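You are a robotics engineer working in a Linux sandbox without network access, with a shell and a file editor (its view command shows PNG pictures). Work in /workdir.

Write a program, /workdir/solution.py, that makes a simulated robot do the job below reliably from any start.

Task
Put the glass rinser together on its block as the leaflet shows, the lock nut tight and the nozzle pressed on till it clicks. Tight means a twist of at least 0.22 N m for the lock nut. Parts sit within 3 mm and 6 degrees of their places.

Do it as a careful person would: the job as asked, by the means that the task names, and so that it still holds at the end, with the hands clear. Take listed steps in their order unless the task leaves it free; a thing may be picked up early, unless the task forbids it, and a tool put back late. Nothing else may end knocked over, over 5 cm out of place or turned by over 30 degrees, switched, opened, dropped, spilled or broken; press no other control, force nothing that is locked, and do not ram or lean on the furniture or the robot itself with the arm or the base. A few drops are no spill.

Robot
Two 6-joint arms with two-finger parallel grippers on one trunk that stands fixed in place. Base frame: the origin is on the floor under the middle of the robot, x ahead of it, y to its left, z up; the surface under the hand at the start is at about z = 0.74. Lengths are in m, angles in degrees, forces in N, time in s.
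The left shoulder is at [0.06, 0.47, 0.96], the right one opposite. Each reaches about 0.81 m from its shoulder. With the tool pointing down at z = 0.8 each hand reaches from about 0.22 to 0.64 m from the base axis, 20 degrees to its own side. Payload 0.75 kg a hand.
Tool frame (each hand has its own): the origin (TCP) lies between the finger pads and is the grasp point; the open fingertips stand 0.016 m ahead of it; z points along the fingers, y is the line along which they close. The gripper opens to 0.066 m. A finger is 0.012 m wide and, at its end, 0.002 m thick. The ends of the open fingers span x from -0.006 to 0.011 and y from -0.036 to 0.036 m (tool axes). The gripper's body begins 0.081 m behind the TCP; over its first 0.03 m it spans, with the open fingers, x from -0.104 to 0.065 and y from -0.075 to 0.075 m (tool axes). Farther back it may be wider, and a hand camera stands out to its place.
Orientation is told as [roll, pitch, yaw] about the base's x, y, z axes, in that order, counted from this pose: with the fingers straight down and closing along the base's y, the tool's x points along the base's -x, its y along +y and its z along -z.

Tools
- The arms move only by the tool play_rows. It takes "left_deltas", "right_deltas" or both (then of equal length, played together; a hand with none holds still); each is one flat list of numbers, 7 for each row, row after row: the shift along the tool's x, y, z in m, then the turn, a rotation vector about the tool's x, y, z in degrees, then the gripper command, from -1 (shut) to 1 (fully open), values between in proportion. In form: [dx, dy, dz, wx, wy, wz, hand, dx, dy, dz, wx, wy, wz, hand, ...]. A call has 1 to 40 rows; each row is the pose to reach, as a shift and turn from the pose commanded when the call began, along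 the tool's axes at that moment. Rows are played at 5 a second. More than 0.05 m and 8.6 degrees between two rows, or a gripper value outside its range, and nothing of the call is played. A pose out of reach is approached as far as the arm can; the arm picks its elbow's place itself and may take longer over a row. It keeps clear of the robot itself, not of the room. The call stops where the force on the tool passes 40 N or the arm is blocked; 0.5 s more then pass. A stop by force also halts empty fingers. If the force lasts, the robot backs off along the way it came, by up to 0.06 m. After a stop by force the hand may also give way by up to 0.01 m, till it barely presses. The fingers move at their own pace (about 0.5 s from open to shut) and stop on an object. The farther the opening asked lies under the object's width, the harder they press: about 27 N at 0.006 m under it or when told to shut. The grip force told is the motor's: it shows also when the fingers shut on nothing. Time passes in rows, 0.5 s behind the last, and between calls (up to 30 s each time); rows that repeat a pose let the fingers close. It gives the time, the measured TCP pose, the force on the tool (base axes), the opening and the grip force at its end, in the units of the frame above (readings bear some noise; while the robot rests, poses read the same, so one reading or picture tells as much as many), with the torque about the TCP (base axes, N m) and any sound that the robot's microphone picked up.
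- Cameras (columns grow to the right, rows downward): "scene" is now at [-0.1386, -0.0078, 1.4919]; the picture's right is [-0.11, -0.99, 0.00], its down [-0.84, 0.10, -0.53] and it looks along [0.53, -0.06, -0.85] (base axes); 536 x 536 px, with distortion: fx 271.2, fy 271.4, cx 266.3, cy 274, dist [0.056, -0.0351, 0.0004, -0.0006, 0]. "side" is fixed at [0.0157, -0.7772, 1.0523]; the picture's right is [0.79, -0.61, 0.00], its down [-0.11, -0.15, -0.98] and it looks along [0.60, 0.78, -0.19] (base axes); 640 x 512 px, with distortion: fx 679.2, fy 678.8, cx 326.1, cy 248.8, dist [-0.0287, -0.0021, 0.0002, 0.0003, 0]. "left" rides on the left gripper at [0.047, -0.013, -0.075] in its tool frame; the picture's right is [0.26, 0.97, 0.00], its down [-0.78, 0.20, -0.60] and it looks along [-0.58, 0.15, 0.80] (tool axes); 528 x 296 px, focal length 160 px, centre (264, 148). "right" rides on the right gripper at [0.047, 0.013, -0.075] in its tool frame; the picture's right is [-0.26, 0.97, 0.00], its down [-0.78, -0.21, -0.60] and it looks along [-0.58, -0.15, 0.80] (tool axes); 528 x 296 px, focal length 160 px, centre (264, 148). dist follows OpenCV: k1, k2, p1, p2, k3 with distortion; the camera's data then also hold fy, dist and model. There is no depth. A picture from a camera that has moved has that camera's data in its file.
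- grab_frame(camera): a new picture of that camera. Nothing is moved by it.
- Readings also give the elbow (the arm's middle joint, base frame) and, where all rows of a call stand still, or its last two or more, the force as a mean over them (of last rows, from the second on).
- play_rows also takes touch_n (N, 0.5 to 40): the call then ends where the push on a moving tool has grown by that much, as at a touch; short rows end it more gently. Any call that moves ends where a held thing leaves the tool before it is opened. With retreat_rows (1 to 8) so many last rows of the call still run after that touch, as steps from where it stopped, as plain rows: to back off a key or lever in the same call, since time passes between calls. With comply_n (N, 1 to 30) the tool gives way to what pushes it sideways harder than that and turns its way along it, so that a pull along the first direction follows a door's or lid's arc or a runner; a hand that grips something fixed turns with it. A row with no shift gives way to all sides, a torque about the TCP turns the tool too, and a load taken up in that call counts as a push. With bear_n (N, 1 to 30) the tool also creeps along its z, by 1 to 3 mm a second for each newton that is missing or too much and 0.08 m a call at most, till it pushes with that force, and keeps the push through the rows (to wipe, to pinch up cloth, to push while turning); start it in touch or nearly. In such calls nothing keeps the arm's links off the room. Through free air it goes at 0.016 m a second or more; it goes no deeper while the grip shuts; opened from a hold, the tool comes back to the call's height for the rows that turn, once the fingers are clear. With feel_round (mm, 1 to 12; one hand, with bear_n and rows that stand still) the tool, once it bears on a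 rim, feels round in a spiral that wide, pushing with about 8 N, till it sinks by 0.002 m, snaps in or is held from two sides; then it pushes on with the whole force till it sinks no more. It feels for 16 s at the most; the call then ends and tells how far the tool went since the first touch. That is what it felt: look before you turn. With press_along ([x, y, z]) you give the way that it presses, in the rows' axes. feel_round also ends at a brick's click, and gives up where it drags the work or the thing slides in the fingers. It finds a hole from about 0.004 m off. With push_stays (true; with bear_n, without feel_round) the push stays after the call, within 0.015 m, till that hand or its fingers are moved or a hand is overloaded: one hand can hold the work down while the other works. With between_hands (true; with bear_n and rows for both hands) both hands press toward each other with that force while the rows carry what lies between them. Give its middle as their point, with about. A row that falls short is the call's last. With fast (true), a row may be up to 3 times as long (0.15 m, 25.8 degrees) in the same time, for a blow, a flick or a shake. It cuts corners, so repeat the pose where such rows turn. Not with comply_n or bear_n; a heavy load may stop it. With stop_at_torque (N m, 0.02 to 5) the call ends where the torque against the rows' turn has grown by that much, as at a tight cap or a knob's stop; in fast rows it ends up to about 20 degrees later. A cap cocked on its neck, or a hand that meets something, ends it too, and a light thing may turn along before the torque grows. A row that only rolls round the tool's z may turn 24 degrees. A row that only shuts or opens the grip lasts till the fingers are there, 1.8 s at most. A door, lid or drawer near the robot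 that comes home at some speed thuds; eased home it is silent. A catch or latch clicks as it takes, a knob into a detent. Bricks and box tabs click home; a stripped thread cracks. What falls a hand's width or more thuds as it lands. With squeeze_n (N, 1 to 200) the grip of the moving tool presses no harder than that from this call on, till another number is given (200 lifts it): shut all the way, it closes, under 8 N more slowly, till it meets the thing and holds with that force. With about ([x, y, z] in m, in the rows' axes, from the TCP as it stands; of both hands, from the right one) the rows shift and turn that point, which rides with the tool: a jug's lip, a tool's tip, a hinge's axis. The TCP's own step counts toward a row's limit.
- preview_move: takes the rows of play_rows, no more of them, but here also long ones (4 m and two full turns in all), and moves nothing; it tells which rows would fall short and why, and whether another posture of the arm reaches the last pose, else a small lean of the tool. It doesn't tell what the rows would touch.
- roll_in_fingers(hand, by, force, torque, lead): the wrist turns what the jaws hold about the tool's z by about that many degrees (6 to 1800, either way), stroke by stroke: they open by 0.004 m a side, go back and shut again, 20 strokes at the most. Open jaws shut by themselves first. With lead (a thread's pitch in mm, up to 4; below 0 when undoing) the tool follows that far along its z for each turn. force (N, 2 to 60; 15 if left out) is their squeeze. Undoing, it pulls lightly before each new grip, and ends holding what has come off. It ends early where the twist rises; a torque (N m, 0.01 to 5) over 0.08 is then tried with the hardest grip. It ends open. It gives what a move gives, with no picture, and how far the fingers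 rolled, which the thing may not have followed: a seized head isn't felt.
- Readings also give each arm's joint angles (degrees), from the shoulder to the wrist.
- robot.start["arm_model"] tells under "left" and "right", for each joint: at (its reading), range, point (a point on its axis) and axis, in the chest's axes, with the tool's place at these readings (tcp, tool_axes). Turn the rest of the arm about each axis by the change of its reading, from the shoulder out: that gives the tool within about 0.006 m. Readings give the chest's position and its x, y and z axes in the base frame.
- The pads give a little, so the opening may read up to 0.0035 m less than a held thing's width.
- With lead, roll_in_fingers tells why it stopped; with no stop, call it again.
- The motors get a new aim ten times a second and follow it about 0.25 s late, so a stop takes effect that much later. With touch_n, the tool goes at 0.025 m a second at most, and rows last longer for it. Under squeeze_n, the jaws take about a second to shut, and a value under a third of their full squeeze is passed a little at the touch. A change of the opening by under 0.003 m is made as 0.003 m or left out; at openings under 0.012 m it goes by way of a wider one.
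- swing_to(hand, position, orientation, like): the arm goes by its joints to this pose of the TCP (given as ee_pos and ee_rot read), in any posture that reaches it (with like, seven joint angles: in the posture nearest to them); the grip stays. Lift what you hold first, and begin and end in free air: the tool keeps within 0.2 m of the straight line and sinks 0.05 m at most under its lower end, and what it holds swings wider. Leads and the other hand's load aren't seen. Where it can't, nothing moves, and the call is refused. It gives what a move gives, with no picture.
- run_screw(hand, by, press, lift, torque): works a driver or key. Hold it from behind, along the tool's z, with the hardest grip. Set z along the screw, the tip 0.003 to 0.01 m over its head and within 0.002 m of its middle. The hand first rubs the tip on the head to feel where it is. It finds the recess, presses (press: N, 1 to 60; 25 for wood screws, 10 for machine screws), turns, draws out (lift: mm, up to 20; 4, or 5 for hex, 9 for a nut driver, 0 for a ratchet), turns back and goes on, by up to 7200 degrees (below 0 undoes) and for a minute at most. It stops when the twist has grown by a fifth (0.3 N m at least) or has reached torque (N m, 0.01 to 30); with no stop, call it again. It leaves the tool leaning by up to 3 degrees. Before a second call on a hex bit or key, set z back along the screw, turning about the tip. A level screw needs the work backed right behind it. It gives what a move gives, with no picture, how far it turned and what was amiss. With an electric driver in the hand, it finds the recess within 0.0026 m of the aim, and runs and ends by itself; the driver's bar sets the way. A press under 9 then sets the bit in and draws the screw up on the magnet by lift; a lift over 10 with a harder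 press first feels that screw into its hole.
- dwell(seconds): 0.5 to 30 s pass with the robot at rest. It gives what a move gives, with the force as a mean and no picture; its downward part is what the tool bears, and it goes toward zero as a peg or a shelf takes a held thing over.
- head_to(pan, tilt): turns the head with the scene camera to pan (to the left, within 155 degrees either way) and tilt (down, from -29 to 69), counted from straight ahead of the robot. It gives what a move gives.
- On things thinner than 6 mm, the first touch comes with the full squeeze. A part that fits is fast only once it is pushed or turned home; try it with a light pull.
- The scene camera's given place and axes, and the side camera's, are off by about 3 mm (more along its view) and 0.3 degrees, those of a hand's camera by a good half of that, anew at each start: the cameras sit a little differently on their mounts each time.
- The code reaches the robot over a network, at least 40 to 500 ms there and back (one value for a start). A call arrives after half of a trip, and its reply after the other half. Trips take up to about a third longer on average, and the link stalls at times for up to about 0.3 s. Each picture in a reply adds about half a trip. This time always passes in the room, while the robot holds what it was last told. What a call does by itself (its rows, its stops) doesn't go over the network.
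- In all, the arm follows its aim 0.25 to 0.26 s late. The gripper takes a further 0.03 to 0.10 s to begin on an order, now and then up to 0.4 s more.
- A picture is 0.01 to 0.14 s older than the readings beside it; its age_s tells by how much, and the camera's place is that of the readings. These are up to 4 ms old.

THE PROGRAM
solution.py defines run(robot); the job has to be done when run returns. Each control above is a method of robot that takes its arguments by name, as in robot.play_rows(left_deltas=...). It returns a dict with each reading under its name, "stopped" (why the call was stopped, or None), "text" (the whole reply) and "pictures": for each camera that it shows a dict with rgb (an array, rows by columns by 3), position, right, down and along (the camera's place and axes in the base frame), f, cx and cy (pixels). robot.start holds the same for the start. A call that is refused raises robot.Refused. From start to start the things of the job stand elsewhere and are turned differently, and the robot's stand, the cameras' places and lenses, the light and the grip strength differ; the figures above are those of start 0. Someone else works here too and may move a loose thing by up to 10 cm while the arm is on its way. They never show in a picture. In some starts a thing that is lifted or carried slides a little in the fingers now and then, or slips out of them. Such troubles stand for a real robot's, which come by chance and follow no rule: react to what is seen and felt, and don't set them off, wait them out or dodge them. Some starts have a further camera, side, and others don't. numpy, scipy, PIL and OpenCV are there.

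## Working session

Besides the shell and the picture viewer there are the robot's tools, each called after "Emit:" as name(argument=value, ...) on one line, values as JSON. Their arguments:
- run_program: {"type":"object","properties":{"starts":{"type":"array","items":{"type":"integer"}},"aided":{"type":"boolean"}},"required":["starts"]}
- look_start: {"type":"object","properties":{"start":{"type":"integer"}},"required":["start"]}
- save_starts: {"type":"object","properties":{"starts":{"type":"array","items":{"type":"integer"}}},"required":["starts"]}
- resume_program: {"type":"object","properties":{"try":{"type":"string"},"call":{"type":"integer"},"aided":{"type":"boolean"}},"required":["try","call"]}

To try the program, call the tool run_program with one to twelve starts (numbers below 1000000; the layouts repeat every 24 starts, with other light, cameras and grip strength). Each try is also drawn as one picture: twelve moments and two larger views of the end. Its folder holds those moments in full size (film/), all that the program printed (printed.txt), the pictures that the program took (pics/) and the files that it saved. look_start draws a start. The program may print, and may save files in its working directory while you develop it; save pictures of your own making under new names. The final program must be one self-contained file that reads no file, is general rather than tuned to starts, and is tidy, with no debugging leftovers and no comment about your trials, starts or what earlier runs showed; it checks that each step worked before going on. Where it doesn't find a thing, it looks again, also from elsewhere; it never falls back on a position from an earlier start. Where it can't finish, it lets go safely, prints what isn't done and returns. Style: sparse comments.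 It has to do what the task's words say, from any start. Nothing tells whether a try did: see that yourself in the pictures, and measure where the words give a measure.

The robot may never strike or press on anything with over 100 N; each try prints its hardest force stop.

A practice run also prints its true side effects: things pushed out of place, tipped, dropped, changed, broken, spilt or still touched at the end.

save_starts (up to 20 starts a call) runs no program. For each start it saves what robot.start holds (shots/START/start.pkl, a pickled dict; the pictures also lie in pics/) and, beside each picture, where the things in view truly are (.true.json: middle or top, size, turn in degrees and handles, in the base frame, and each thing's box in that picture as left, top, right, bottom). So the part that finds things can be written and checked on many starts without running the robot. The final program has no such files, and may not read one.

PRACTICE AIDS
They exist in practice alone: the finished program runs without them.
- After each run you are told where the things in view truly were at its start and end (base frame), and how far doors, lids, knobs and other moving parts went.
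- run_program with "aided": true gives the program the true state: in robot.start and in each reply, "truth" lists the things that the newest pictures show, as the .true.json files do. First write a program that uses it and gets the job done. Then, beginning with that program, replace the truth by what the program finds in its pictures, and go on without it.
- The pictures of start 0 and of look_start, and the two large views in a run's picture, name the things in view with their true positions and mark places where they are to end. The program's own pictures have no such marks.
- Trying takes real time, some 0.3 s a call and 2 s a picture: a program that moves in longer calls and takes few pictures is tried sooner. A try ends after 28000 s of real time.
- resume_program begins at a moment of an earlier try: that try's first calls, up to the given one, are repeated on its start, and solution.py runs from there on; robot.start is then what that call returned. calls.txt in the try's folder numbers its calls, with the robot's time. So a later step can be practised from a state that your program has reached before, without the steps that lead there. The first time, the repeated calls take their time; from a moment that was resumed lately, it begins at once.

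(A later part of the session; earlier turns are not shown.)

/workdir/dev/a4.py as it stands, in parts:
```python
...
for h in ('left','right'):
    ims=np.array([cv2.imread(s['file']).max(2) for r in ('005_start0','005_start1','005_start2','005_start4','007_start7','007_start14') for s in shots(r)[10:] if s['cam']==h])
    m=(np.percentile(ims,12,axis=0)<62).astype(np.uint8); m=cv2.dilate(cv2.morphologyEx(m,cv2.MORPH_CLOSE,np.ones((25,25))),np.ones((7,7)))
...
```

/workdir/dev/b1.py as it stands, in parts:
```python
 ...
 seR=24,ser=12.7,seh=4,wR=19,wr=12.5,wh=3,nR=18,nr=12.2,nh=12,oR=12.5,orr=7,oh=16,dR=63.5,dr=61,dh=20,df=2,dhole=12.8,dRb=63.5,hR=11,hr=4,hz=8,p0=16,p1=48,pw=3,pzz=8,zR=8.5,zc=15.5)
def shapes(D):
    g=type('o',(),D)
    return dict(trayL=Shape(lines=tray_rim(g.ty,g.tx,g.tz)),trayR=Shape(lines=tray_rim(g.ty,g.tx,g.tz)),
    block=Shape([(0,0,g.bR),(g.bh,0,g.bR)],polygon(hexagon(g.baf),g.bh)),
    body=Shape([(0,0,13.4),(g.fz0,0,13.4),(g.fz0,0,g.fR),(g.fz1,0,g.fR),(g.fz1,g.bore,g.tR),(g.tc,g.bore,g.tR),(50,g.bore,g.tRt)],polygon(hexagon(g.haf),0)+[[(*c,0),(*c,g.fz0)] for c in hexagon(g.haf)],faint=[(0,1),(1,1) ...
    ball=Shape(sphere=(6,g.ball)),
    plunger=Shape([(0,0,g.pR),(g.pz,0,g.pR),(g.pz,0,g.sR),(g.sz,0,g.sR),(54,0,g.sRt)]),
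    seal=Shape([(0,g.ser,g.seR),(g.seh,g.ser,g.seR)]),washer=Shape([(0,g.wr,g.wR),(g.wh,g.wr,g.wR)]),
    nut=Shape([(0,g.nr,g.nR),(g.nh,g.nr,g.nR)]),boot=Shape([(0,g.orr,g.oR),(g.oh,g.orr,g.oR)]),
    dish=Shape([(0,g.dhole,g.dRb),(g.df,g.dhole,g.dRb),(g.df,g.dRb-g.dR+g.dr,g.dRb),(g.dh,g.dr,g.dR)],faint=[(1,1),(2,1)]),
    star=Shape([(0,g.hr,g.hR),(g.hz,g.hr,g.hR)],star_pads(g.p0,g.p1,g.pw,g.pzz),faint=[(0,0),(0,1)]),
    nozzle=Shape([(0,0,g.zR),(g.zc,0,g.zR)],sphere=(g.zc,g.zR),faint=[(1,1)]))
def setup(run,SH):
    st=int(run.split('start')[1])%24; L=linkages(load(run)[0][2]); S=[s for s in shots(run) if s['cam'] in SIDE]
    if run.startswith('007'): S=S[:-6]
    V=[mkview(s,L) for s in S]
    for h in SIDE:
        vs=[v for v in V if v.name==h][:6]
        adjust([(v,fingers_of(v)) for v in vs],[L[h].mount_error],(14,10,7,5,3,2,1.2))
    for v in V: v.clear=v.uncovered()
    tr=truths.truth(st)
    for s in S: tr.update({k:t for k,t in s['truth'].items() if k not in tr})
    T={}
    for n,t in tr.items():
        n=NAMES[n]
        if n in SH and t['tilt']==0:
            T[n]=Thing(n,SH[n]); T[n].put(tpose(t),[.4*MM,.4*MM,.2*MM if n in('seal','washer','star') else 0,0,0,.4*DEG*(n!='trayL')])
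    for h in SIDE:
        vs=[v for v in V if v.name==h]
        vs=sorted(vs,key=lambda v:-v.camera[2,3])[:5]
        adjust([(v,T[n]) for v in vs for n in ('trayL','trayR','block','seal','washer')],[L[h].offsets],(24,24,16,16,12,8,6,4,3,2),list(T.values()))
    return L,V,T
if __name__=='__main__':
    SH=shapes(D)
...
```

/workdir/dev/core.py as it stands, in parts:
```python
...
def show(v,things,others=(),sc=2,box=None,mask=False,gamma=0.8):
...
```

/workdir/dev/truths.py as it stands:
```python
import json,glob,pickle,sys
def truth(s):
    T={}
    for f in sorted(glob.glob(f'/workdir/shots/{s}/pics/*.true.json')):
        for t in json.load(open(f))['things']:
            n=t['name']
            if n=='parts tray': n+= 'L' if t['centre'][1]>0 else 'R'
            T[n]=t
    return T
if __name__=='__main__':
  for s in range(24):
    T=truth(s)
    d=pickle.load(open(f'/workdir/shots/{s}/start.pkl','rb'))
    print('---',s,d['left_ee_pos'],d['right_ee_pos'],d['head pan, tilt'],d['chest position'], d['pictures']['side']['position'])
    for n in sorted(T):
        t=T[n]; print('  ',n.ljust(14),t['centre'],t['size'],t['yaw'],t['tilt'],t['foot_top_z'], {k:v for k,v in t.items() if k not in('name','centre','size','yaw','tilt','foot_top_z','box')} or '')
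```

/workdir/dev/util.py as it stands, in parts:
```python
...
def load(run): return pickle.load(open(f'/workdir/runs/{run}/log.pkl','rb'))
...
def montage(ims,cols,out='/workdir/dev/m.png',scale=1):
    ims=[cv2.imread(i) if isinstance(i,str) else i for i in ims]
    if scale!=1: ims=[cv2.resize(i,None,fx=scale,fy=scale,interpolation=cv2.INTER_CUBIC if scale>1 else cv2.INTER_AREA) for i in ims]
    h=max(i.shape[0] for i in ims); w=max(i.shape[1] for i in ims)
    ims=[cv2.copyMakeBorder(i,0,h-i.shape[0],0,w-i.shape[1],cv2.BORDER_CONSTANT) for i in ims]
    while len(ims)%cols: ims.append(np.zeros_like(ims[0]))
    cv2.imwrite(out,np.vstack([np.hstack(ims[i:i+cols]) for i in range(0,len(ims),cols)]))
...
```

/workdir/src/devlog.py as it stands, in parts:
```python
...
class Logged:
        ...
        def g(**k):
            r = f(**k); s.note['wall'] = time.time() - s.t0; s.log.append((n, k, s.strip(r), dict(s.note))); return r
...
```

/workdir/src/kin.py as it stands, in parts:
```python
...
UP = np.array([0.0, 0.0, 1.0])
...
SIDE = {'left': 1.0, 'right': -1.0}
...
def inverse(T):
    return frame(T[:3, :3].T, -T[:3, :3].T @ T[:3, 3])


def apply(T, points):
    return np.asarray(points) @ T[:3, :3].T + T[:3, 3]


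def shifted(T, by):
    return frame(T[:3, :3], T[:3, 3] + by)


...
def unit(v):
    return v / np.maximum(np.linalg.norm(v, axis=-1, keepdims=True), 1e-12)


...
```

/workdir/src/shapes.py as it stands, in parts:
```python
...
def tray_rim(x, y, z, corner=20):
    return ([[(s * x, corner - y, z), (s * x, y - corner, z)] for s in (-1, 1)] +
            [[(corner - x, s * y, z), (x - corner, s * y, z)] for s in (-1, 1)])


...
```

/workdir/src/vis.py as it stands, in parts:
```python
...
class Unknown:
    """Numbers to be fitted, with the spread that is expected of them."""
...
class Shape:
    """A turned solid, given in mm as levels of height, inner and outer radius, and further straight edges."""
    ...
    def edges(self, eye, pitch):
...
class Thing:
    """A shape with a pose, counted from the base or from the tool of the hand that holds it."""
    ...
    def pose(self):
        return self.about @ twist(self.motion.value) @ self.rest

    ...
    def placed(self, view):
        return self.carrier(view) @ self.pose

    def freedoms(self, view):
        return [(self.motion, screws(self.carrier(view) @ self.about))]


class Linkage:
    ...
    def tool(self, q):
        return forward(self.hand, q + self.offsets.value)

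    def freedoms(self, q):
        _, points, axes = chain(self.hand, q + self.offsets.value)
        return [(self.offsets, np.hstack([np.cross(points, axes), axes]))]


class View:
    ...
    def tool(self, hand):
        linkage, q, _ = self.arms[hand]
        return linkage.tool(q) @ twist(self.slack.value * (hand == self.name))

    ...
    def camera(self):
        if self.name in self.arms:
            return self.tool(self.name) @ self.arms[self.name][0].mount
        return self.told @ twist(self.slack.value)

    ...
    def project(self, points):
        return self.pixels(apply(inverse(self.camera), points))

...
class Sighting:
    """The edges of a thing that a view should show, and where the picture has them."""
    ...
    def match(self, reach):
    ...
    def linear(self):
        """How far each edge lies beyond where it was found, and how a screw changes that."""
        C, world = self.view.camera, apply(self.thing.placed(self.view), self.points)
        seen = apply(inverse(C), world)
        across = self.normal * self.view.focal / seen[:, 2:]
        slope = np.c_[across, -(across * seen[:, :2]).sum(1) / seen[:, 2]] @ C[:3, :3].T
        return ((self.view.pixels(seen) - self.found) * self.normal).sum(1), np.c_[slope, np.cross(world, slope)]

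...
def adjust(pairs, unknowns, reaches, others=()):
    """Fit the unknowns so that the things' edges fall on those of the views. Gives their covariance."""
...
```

View /workdir/dev/m.png

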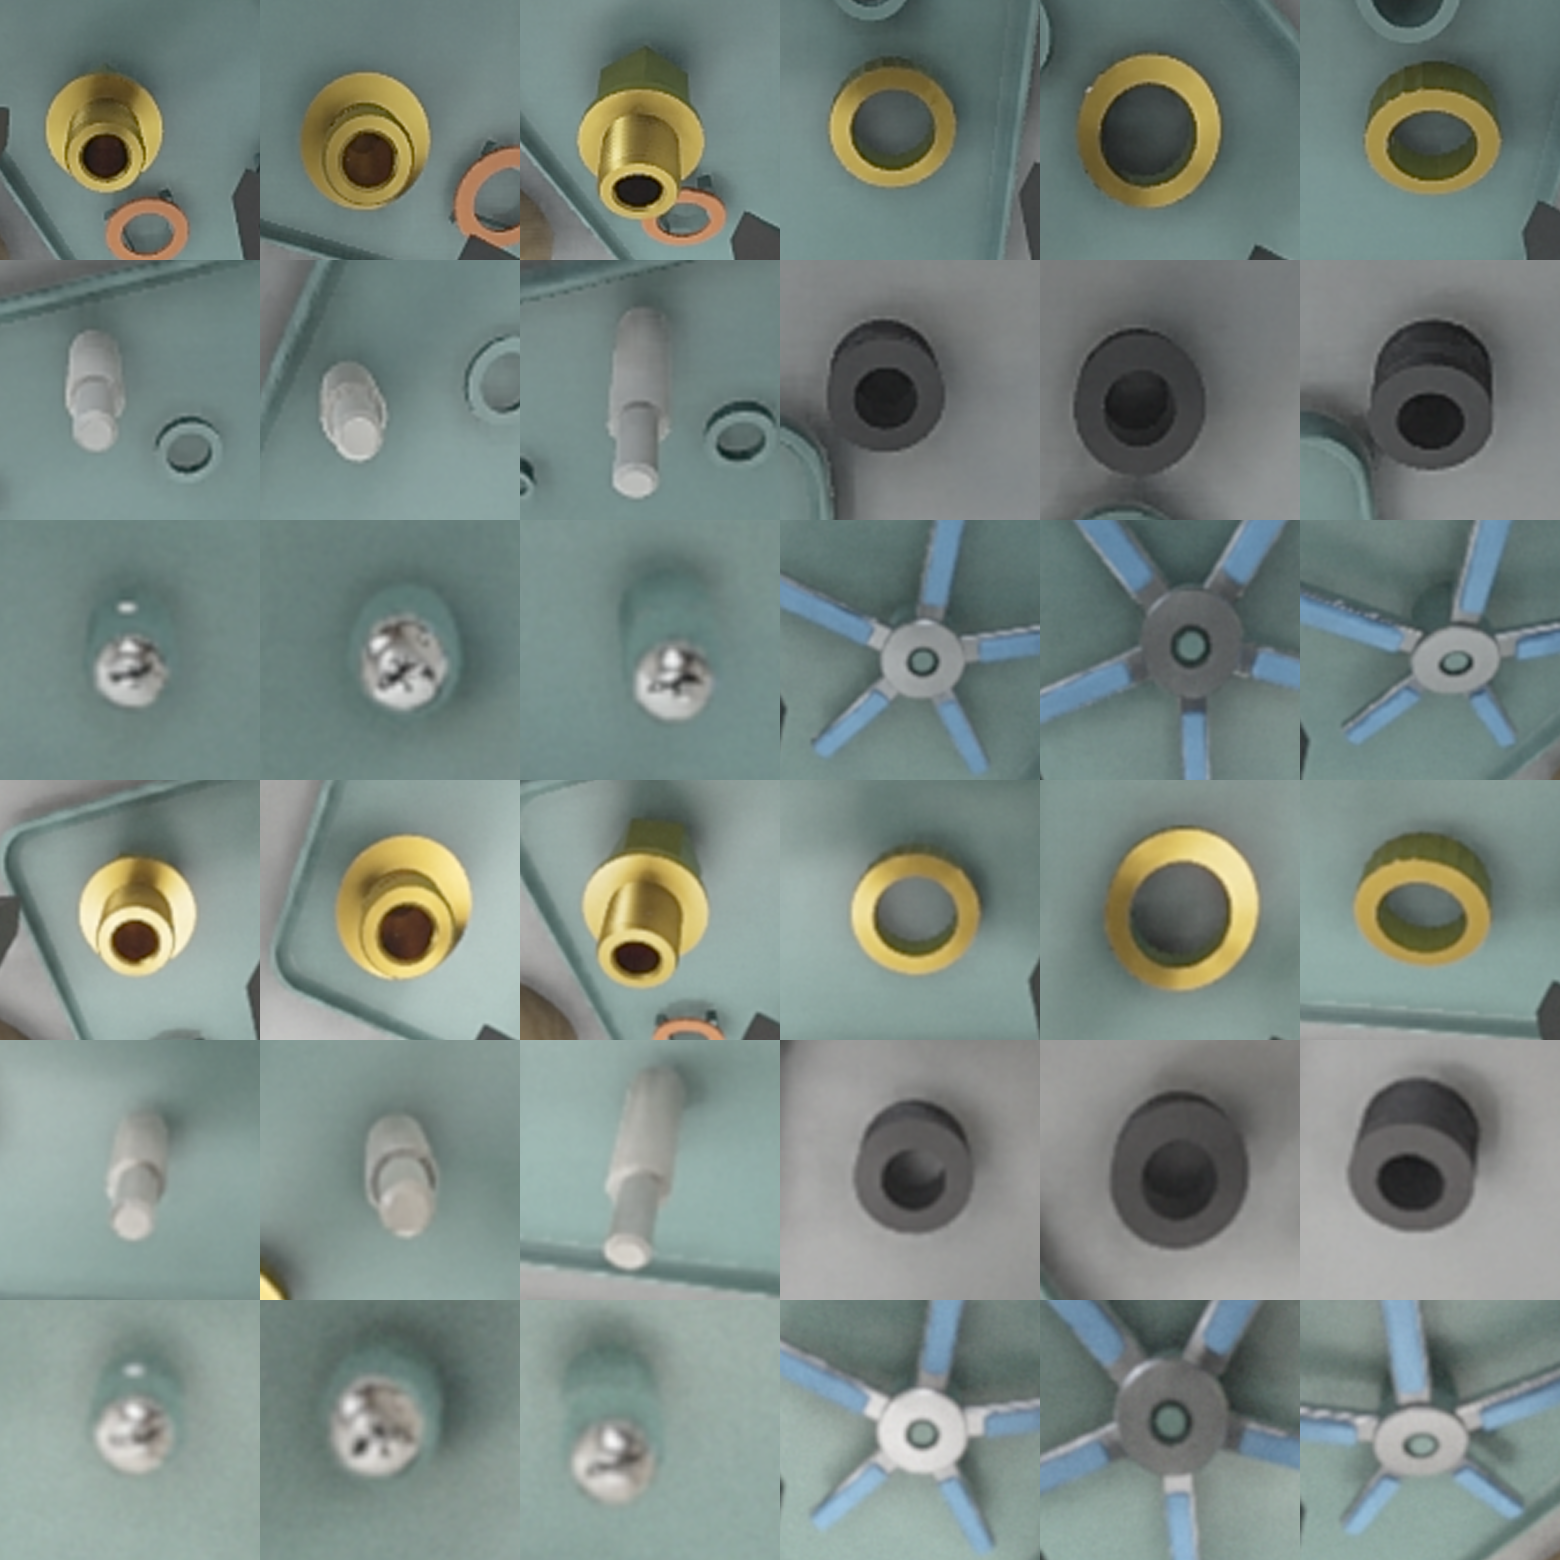

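```bash
cd /workdir/dev; rm m.png; sed -i 's/n=NAMES\[n\]/n=NAMES.get(n)/' b1.py; python b1.py 005_start1 007_start1
```

```text
005_start1 4.981407165527344 [(array([-1.09,  0.66, -1.04,  3.86,  2.03, -0.83]), array([ 1.6,  2. , -2. ,  1.8,  1.6, -1. ])), (array([ 0.21, -3.24,  3.73,  0.22, -2.58, -2.74]), array([ 0.4, -0.7,  0.6,  1.2, -2.7,  0. ]))]
007_start1 5.928011655807495 [(array([-0.97,  0.25, -0.34,  3.74,  1.67, -0.71]), array([ 1.5,  2.1, -2.2,  1.6,  2.5, -0.9])), (array([-0.57, -0.25,  0.27,  1.29,  0.12, -4.38]), array([ 0.5, -0.8,  0.6,  0.1, -3.3, -0.1]))]
```

View /workdir/dev/m.png

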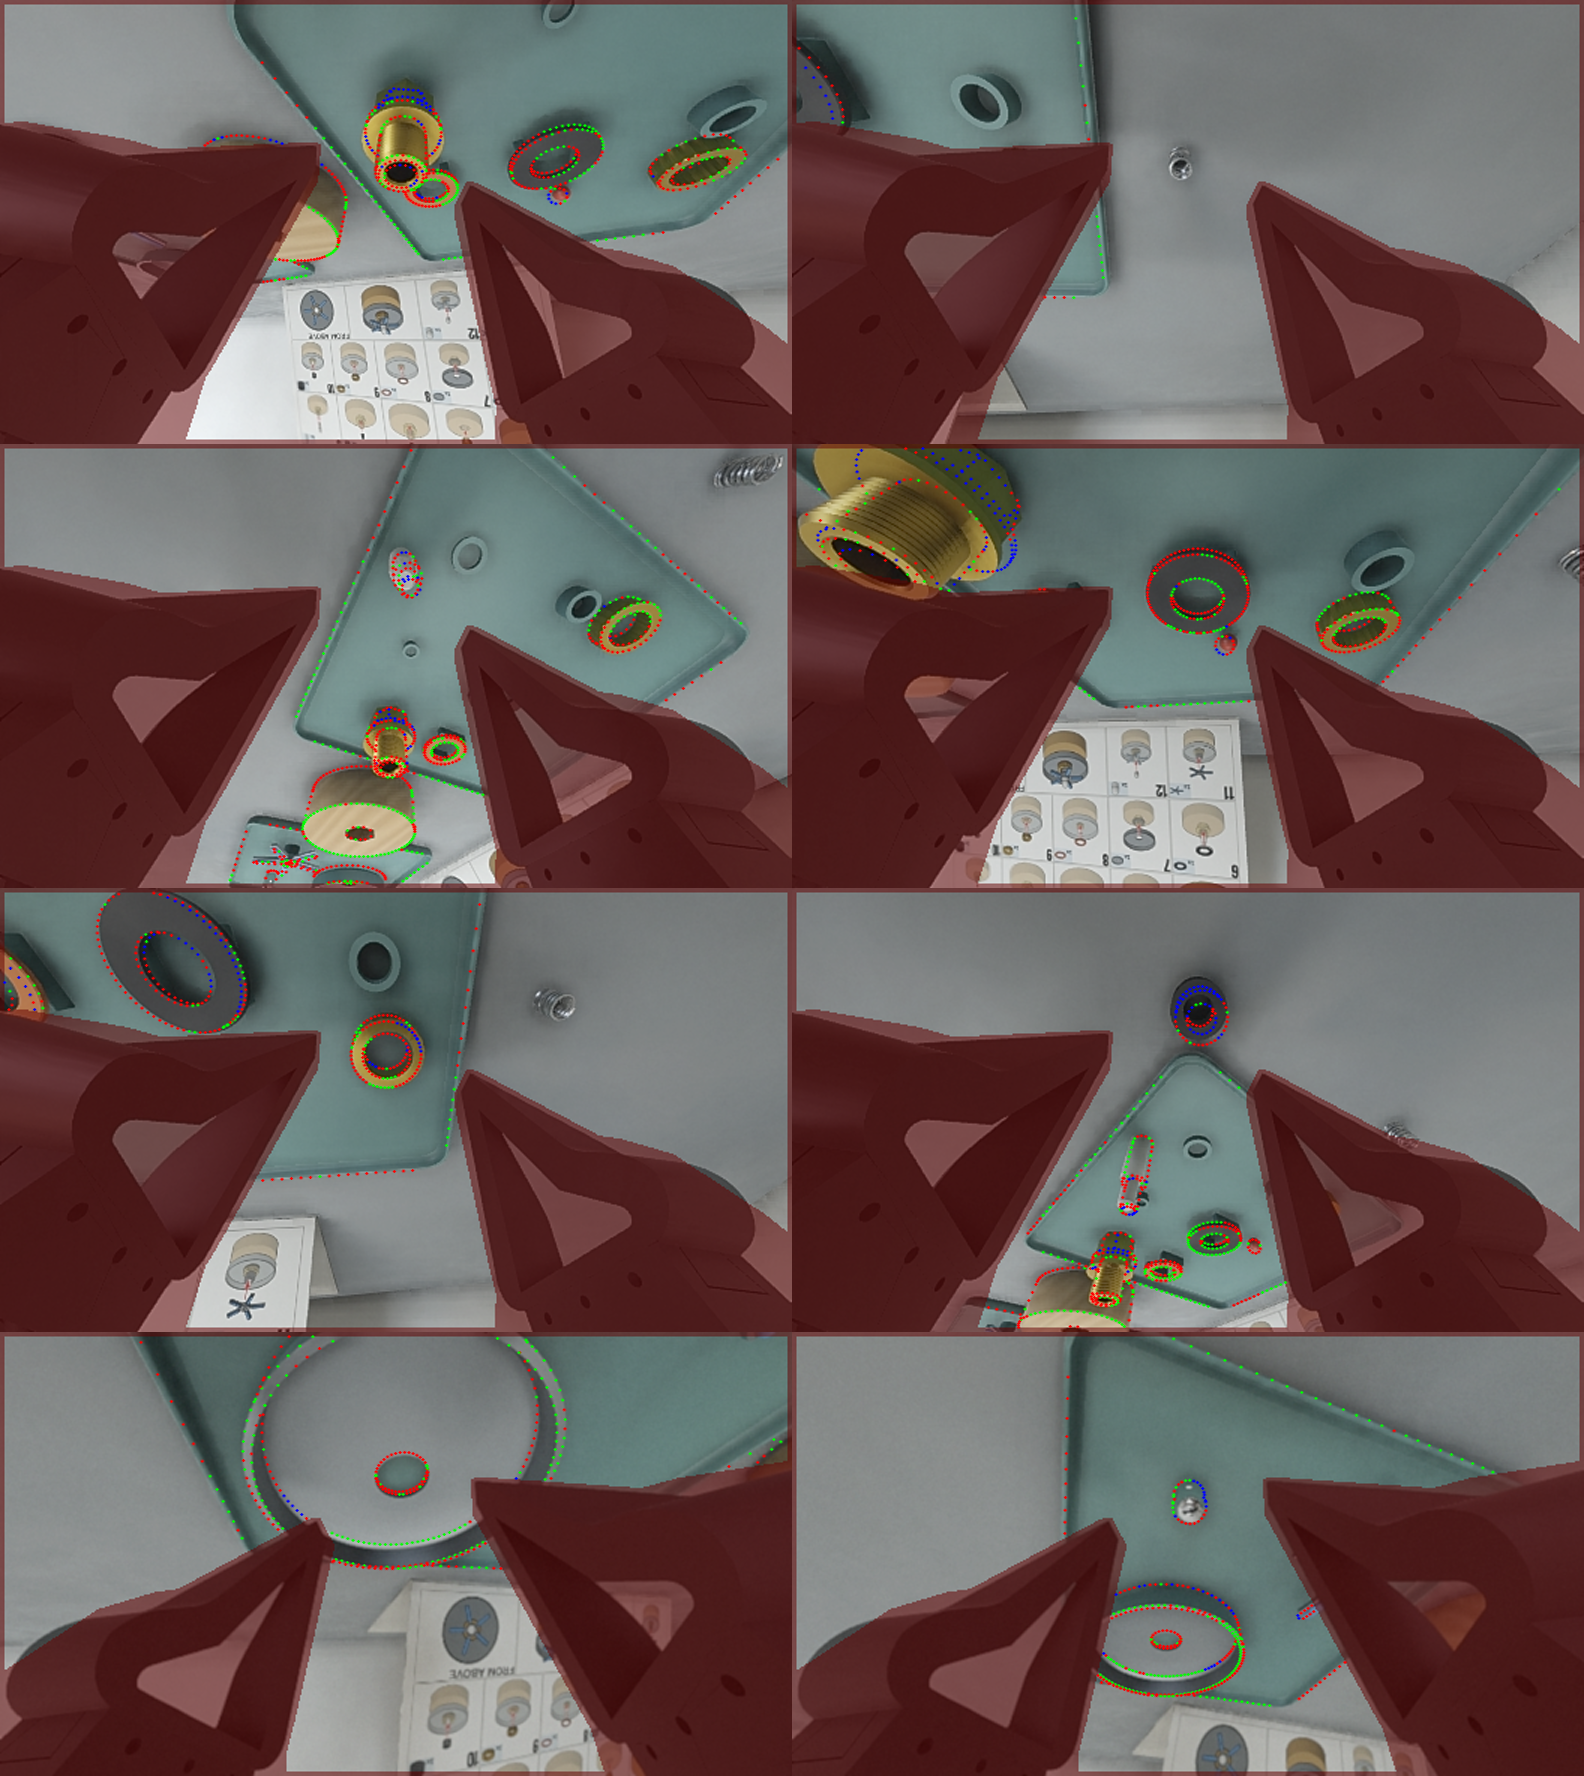

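```bash
cd /workdir/dev; cat > b2.py <<'EOF'
from b1 import *
KEYS=list(D)
def dimstep(sets,D,reach,fixed=()):
    """one GN step over dims with everything else marginalised"""
    SH=shapes(D); SHd={k:shapes({**D,k:D[k]+1e-4}) for k in KEYS if k not in fixed}
    dep={n:[k for k in SHd if not all(np.array_equal(getattr(SH[n],a),getattr(SHd[k][n],a)) for a in('levels','lines','sphere'))] for n in SH}
    HH=np.eye(len(KEYS))*1.; gg=np.zeros(len(KEYS))
    for L,V,T in sets:
        unk=[v.slack for v in V]+[t.motion for t in T.values()]; slots={u:np.arange(6*i,6*i+6) for i,u in enumerate(unk)}; n=6*len(unk)
        sp=np.concatenate([u.spread for u in unk]); H=np.zeros((n+len(KEYS),)*2); H[:n,:n]=np.eye(n); g=np.r_[np.concatenate([u.value for u in unk])/sp,np.zeros(len(KEYS))]
        for v in V:
            for t in T.values():
                s=Sighting(v,t,T.values())
                if len(s.uv)<4: continue
                s.match(reach); miss,slope=s.linear(); P=t.placed(v); eye=apply(inverse(P),v.camera[:3,3]); pitch=2.5*np.linalg.norm(eye)/v.focal[0]
                if np.linalg.norm(eye)>(0.4 if t.name[:4] in('tray','bloc','dish') else 0.2): continue
                p0=t.shape.edges(eye,pitch)[0]; idx=np.abs(p0[None]-s.points[:,None]).sum(2).argmin(1)
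                mv=[(slots[u],m) for u,m in v.freedoms(t) if u in slots]; at=np.concatenate([a for a,_ in mv]); J=slope@np.vstack([m for _,m in mv]).T*sp[at]
                for k in dep[t.name]:
                    p1=SHd[k][t.name].edges(eye,pitch)[0]
                    if len(p1)!=len(p0): continue
                    J=np.c_[J,(((p1-p0)[idx]@P[:3,:3].T)*slope[:,:3]).sum(1)/1e-4]; at=np.r_[at,n+KEYS.index(k)]
                w=s.weight/(1+(miss/(.4*reach))**2)**2/(.3*reach)**2
                H[np.ix_(at,at)]+=J.T@(J*w[:,None]); g[at]+=J.T@(w*miss)
        X=np.linalg.solve(H[:n,:n],np.c_[H[:n,n:],g[:n]]); HH+=H[n:,n:]-H[n:,:n]@X[:,:-1]; gg+=g[n:]-H[n:,:n]@X[:,-1]
    d=-np.linalg.solve(HH,gg)
    return {k:D[k]+1.3*x for k,x in zip(KEYS,d)}
def near(V,T): return [(v,t) for v in V for t in T.values() if np.linalg.norm(t.pose[:3,3]-v.camera[:3,3])<(0.45 if t.name[:4] in('tray','bloc','dish') else 0.28)]
if __name__=='__main__':
    SH=shapes(D); runs=['007_start1','007_start4','007_start6','007_start20','007_start7']
    sets=[setup(r,SH) for r in runs]
    for L,V,T in sets:
        for v in V: v.slack=Unknown([2*MM]*3+[.7*DEG]*3)
        T['star'].put(T['star'].pose,[1*MM,1*MM,.2*MM,0,0,2*DEG])
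        adjust(near(V,T),[L[h].offsets for h in SIDE],(8,6,4),list(T.values()))
        adjust(near(V,T),[L[h].offsets for h in SIDE]+[v.slack for v in V],(5,4,3,3),list(T.values()))
    for reach in (3,3,2.5,2,2,2,1.5,1.5,1.5,1.2,1.2,1.2):
        D=dimstep(sets,D,reach,fixed=('seh','wh','nh','oh','dh')); SH=shapes(D)
        for L,V,T in sets:
            for t in T.values(): t.shape=SH[t.name]
            adjust(near(V,T),[L[h].offsets for h in SIDE]+[v.slack for v in V]+[t.motion for t in T.values()],(reach,),list(T.values()))
    print({k:round(float(x),2) for k,x in D.items()})
    pickle.dump((D,{r:([(v.name,v.arms[v.name][1],v.tool(v.name),v.s['note'],v.s['read']) for v in V],{h:(L[h].offsets.value,L[h].mount_error.value) for h in SIDE},{n:t.pose for n,t in T.items()},[v.slack.value for v in V]) for r,(L,V,T) in zip(runs,sets)}),open('b2.pkl','wb'))
    L,V,T=sets[0]
    montage([show(v,T.values(),T.values(),1.5) for v in V[4::4][:8]],2)
EOF
time python b2.py
```

```text
{'tx': 134.08, 'ty': 123.41, 'tz': 10.9, 'bR': 59.6, 'bh': 38.54, 'baf': 29.86, 'fR': 19.9, 'fz0': 24.56, 'fz1': 24.3, 'tR': 11.33, 'tc': 49.99, 'tRt': 11.33, 'bore': 7.75, 'haf': 27.05, 'ball': 5.67, 'pR': 6.82, 'pz': 35.77, 'sR': 4.51, 'sz': 52.65, 'sRt': 3.46, 'seR': 24.82, 'ser': 13.03, 'seh': 4.0, 'wR': 19.79, 'wr': 12.82, 'wh': 3.0, 'nR': 18.65, 'nr': 12.67, 'nh': 12.0, 'oR': 13.37, 'orr': 7.23, 'oh': 16.0, 'dR': 63.67, 'dr': 60.84, 'dh': 20.0, 'df': 4.43, 'dhole': 13.06, 'dRb': 63.93, 'hR': 11.73, 'hr': 4.71, 'hz': 7.48, 'p0': 16.0, 'p1': 47.68, 'pw': 3.06, 'pzz': 6.51, 'zR': 8.46, 'zc': 14.23}
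real	2m29.829s
user	2m41.141s
sys	0m1.224s
```

View /workdir/dev/m.png

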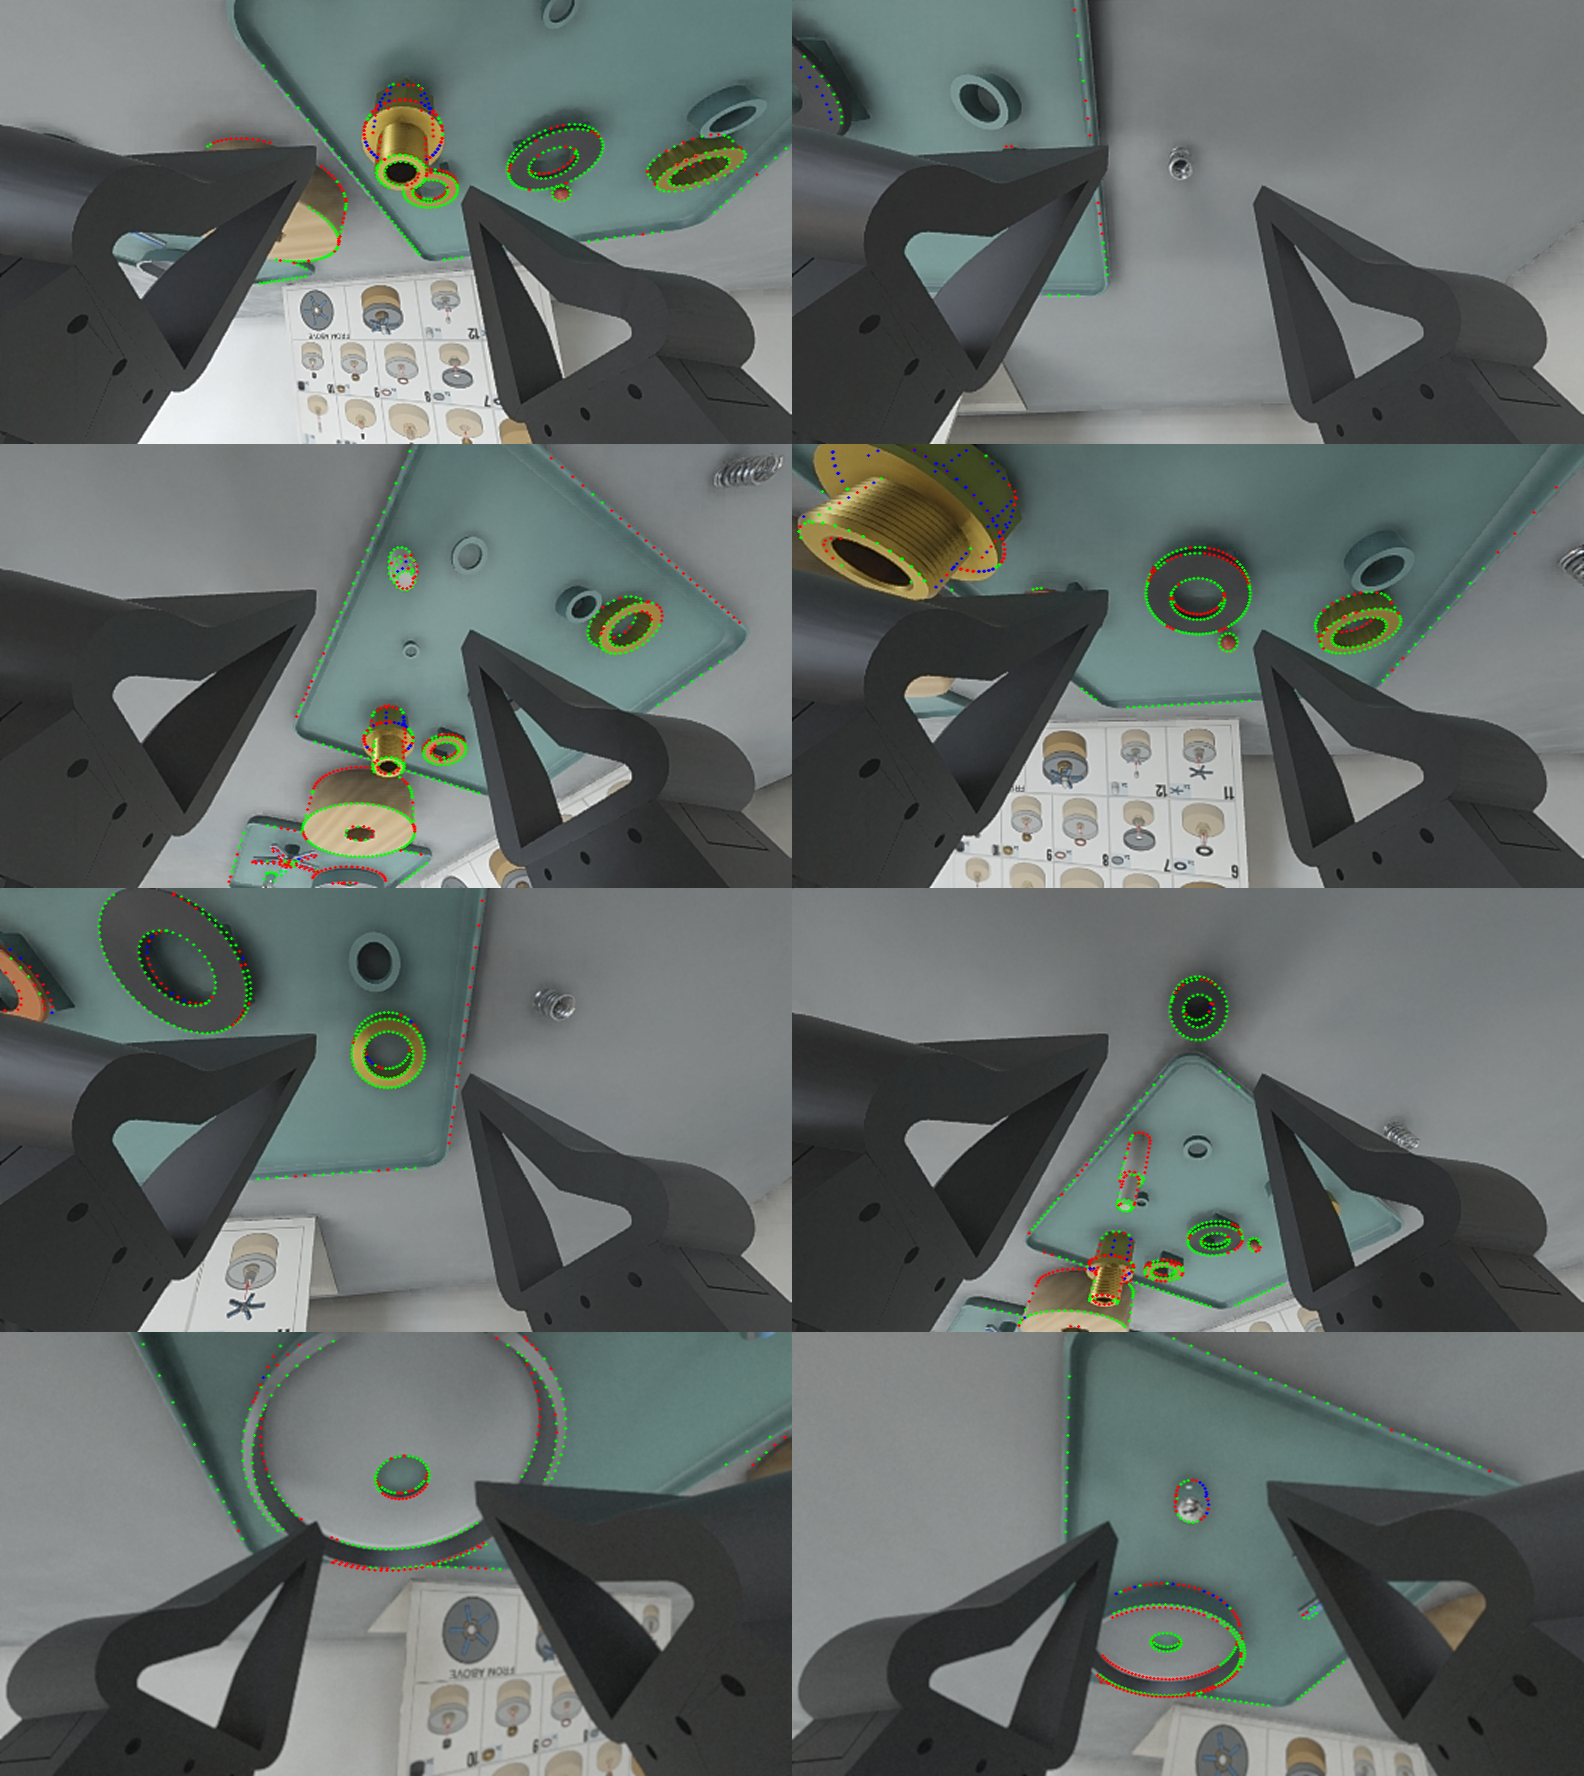

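```bash
cd /workdir/dev; python - <<'EOF'
import re
s=open('b1.py').read()
a=s.index('D=dict('); b=s.index('def shapes')
s=s[:a]+'''D=dict(tx=134,ty=124,tz=11,tb=0,tbz=0.5,bR=59.5,bh=39,bz=1,baf=30,fR=20,fz0=20,fz1=24,tR=11.7,tc=49,tRt=11.3,bore=7.9,haf=28,ball=6,pR=7,pz=36,sR=4.5,sz=53,sRt=3.5,
 seR=25,ser=13,seh=4,wR=20,wr=13,wh=3,nR=18.8,nr=12.7,nh=12,oR=13.5,orr=7.2,oh=16,dR=63.8,dr=61,dh=20,df=4,dhole=13,dRb=63.9,hR=12,hr=5,hz=8,p0=16,p1=48,pw=3,pzz=6.5,zR=8.5,zc=15,
 aR=10.5,ar=7.5,az=16,lR=9,lr=7,lz=8)
class Tray(Shape):
    def curves(s,eye):
        L=list(s.lines[:4])
        out=[]
        for top,bot in zip(s.lines[:4],s.lines[4:]):
            n=unit(top.mean(0)*[1,1,0]); out.append(bot if (eye-top[0])@n>0.1*eye[2] else top)
        return [],out
'''+s[b:]
s=s.replace("trayL=Shape(lines=tray_rim(g.ty,g.tx,g.tz)),trayR=Shape(lines=tray_rim(g.ty,g.tx,g.tz)),","trayL=Tray(lines=tray_rim(g.ty,g.tx,g.tz)+tray_rim(g.ty+g.tb,g.tx+g.tb,g.tbz)),trayR=Tray(lines=tray_rim(g.ty,g.tx,g.tz)+tray_rim(g.ty+g.tb,g.tx+g.tb,g.tbz)),tall=Shape([(4,g.ar,g.aR),(g.az,g.ar,g.aR)],faint=[(0,0),(0,1)]),low=Shape([(4,g.lr,g.lR),(g.lz,g.lr,g.lR)],faint=[(0,0),(0,1)]),")
s=s.replace("[(0,0,g.bR),(g.bh","[(g.bz,0,g.bR),(g.bh").replace("faint=[(0,1),(1,1),(4,0),(5,0)]","faint=[(0,1),(1,1),(4,0),(5,0),(5,1)]")
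s=s.replace("    for h in SIDE:\n        vs=[v for v in V if v.name==h]\n","    for n,d in (('tall',(0,.078,0)),('low',(-.08,.068,0))):\n        T[n]=Thing(n,SH[n]); T[n].put(shifted(T['trayL'].pose,d),[2*MM,2*MM,0,0,0,0])\n    for h in SIDE:\n        vs=[v for v in V if v.name==h]\n")
open('b1.py','w').write(s)
s=open('b2.py').read()
s=s.replace("fixed=('seh','wh','nh','oh','dh')","fixed=('seh','wh','nh','oh','dh','tc')").replace("'007_start7']","'007_start7','005_start0','005_start4']")
s=s.replace("    montage([show(v,T.values(),T.values(),1.5) for v in V[4::4][:8]],2)","""    ims=[]
    for n,tag,r in (('body','valve body',44),('body','fibre washer',88),('block','holding block',44),('star','press star',44),('plunger','plunger',44)):
        for L,V,T in (sets[0],sets[2]):
            for v in [v for v in V if v.s['note'].get('tag')==tag][0:3:2]: ims.append(show(v,[T[n]],T.values(),176//r,(v.project(T[n].pose[:3,3]+UP*T[n].shape.height*.6),r)))
    montage(ims,4)""")
open('b2.py','w').write(s)
EOF
time python b2.py; python - <<'EOF'
import sys; sys.path.insert(0,'/workdir/dev')
from core import *
D,R=pickle.load(open('/workdir/dev/b2.pkl','rb'))
for r,(V,off,T,sl) in R.items():
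    for h in SIDE:
        x=np.array([s for v,s in zip(V,sl) if v[0]==h])*np.r_[[1e3]*3,[57.3]*3]
        print(r,h,np.degrees(off[h][0]).round(2),(1.48*np.median(abs(x),0)).round(2))
    print((T['tall']-T['trayL'])[:2,3]*1e3,(T['low']-T['trayL'])[:2,3]*1e3,(T['seal']-T['trayL'])[:3,3]*1e3,(T['washer']-T['trayL'])[:3,3]*1e3)
EOF
```

```text
{'tx': 132.59, 'ty': 122.49, 'tz': 11.59, 'tb': 0.15, 'tbz': 0.39, 'bR': 59.69, 'bh': 39.04, 'bz': 2.81, 'baf': 29.94, 'fR': 20.12, 'fz0': 26.4, 'fz1': 29.44, 'tR': 12.35, 'tc': 49.0, 'tRt': 11.34, 'bore': 7.77, 'haf': 27.09, 'ball': 5.68, 'pR': 6.84, 'pz': 35.91, 'sR': 4.53, 'sz': 52.7, 'sRt': 3.47, 'seR': 24.78, 'ser': 13.01, 'seh': 4.0, 'wR': 19.78, 'wr': 12.81, 'wh': 3.0, 'nR': 18.64, 'nr': 12.66, 'nh': 12.0, 'oR': 13.37, 'orr': 7.23, 'oh': 16.0, 'dR': 63.47, 'dr': 60.52, 'dh': 20.0, 'df': 6.53, 'dhole': 12.87, 'dRb': 62.51, 'hR': 11.82, 'hr': 4.72, 'hz': 7.48, 'p0': 16.0, 'p1': 47.44, 'pw': 3.0, 'pzz': 6.49, 'zR': 8.33, 'zc': 14.02, 'aR': 10.06, 'ar': 7.33, 'az': 14.86, 'lR': 8.68, 'lr': 8.09, 'lz': 7.01}
007_start1 left [-1.15  0.84 -1.27  3.95  1.77 -0.77] [1.68 1.3  0.72 0.19 0.39 0.1 ]
007_start1 right [-0.7   0.21 -0.62  1.58  0.83 -4.73] [0.99 0.99 0.68 0.21 0.26 0.17]
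[ 0.0725 79.6832] [-80.7647  69.8574] [-0.2378  2.2145 12.8326] [ -0.1576 -75.9117  12.8534]
007_start4 left [ 0.87 -0.47  0.7  -2.48 -0.79  0.03] [0.48 0.82 0.45 0.14 0.14 0.06]
007_start4 right [ 1.24  0.53 -0.97 -3.59  0.63  4.09] [1.32 0.56 0.81 0.09 0.22 0.09]
[ 0.6516 80.2983] [-80.8155  69.2929] [ 0.2009  2.1176 12.5763] [  0.066  -76.0067  12.8949]
007_start6 left [-1.21  0.1  -0.03  3.04 -0.19 -2.9 ] [0.73 0.58 0.65 0.24 0.14 0.12]
007_start6 right [-0.81  0.08 -0.43  2.31  0.67  2.27] [0.83 0.51 0.99 0.3  0.39 0.26]
[ 0.5501 79.827 ] [-80.6956  69.9814] [-0.077   2.1884 12.8555] [ -0.1134 -75.9868  12.899 ]
007_start20 left [ 1.09  0.14 -0.49 -2.36  1.19 -2.43] [0.82 0.75 0.3  0.12 0.17 0.09]
007_start20 right [ 1.52 -0.99  1.88 -3.16 -3.11  0.34] [0.94 0.65 1.49 0.19 0.32 0.34]
[ 0.4824 79.9607] [-80.4854  70.136 ] [ 0.074   2.0617 12.6682] [  0.0817 -75.997   12.8947]
007_start7 left [ 0.7  -0.21  0.24 -1.99  0.03  1.43] [0.35 0.61 0.6  0.09 0.07 0.08]
007_start7 right [-0.92 -0.45  0.63  2.4  -0.67 -2.84] [0.35 0.66 0.47 0.25 0.19 0.17]
[ 0.3403 80.0265] [-80.8658  70.1238] [ 0.0214  1.9669 12.722 ] [  0.1156 -76.1154  12.9329]
005_start0 left [ 1.69 -0.3   0.21 -4.71  0.09  0.13] [1.41 2.13 0.42 0.29 0.3  0.25]
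005_start0 right [ 1.09  0.55 -0.84 -3.21  0.92 -0.83] [0.6  0.68 0.41 0.16 0.15 0.08]
[-0.0046 80.2991] [-80.7686  71.5565] [-0.1817  2.2434 12.5721] [  0.1223 -76.1939  13.2225]
005_start4 left [ 0.94 -0.54  0.67 -2.51 -0.74  0.09] [0.21 0.54 0.4  0.19 0.14 0.06]
005_start4 right [ 1.29  0.69 -1.38 -3.71  1.03  4.27] [0.65 0.66 1.12 0.18 0.28 0.1 ]
[-0.1141 77.4629] [-80.0657  69.4649] [ 0.1898  2.216  12.7421] [  0.4792 -76.0653  12.9288]
real	3m31.668s
user	3m47.963s
sys	0m1.332s
```

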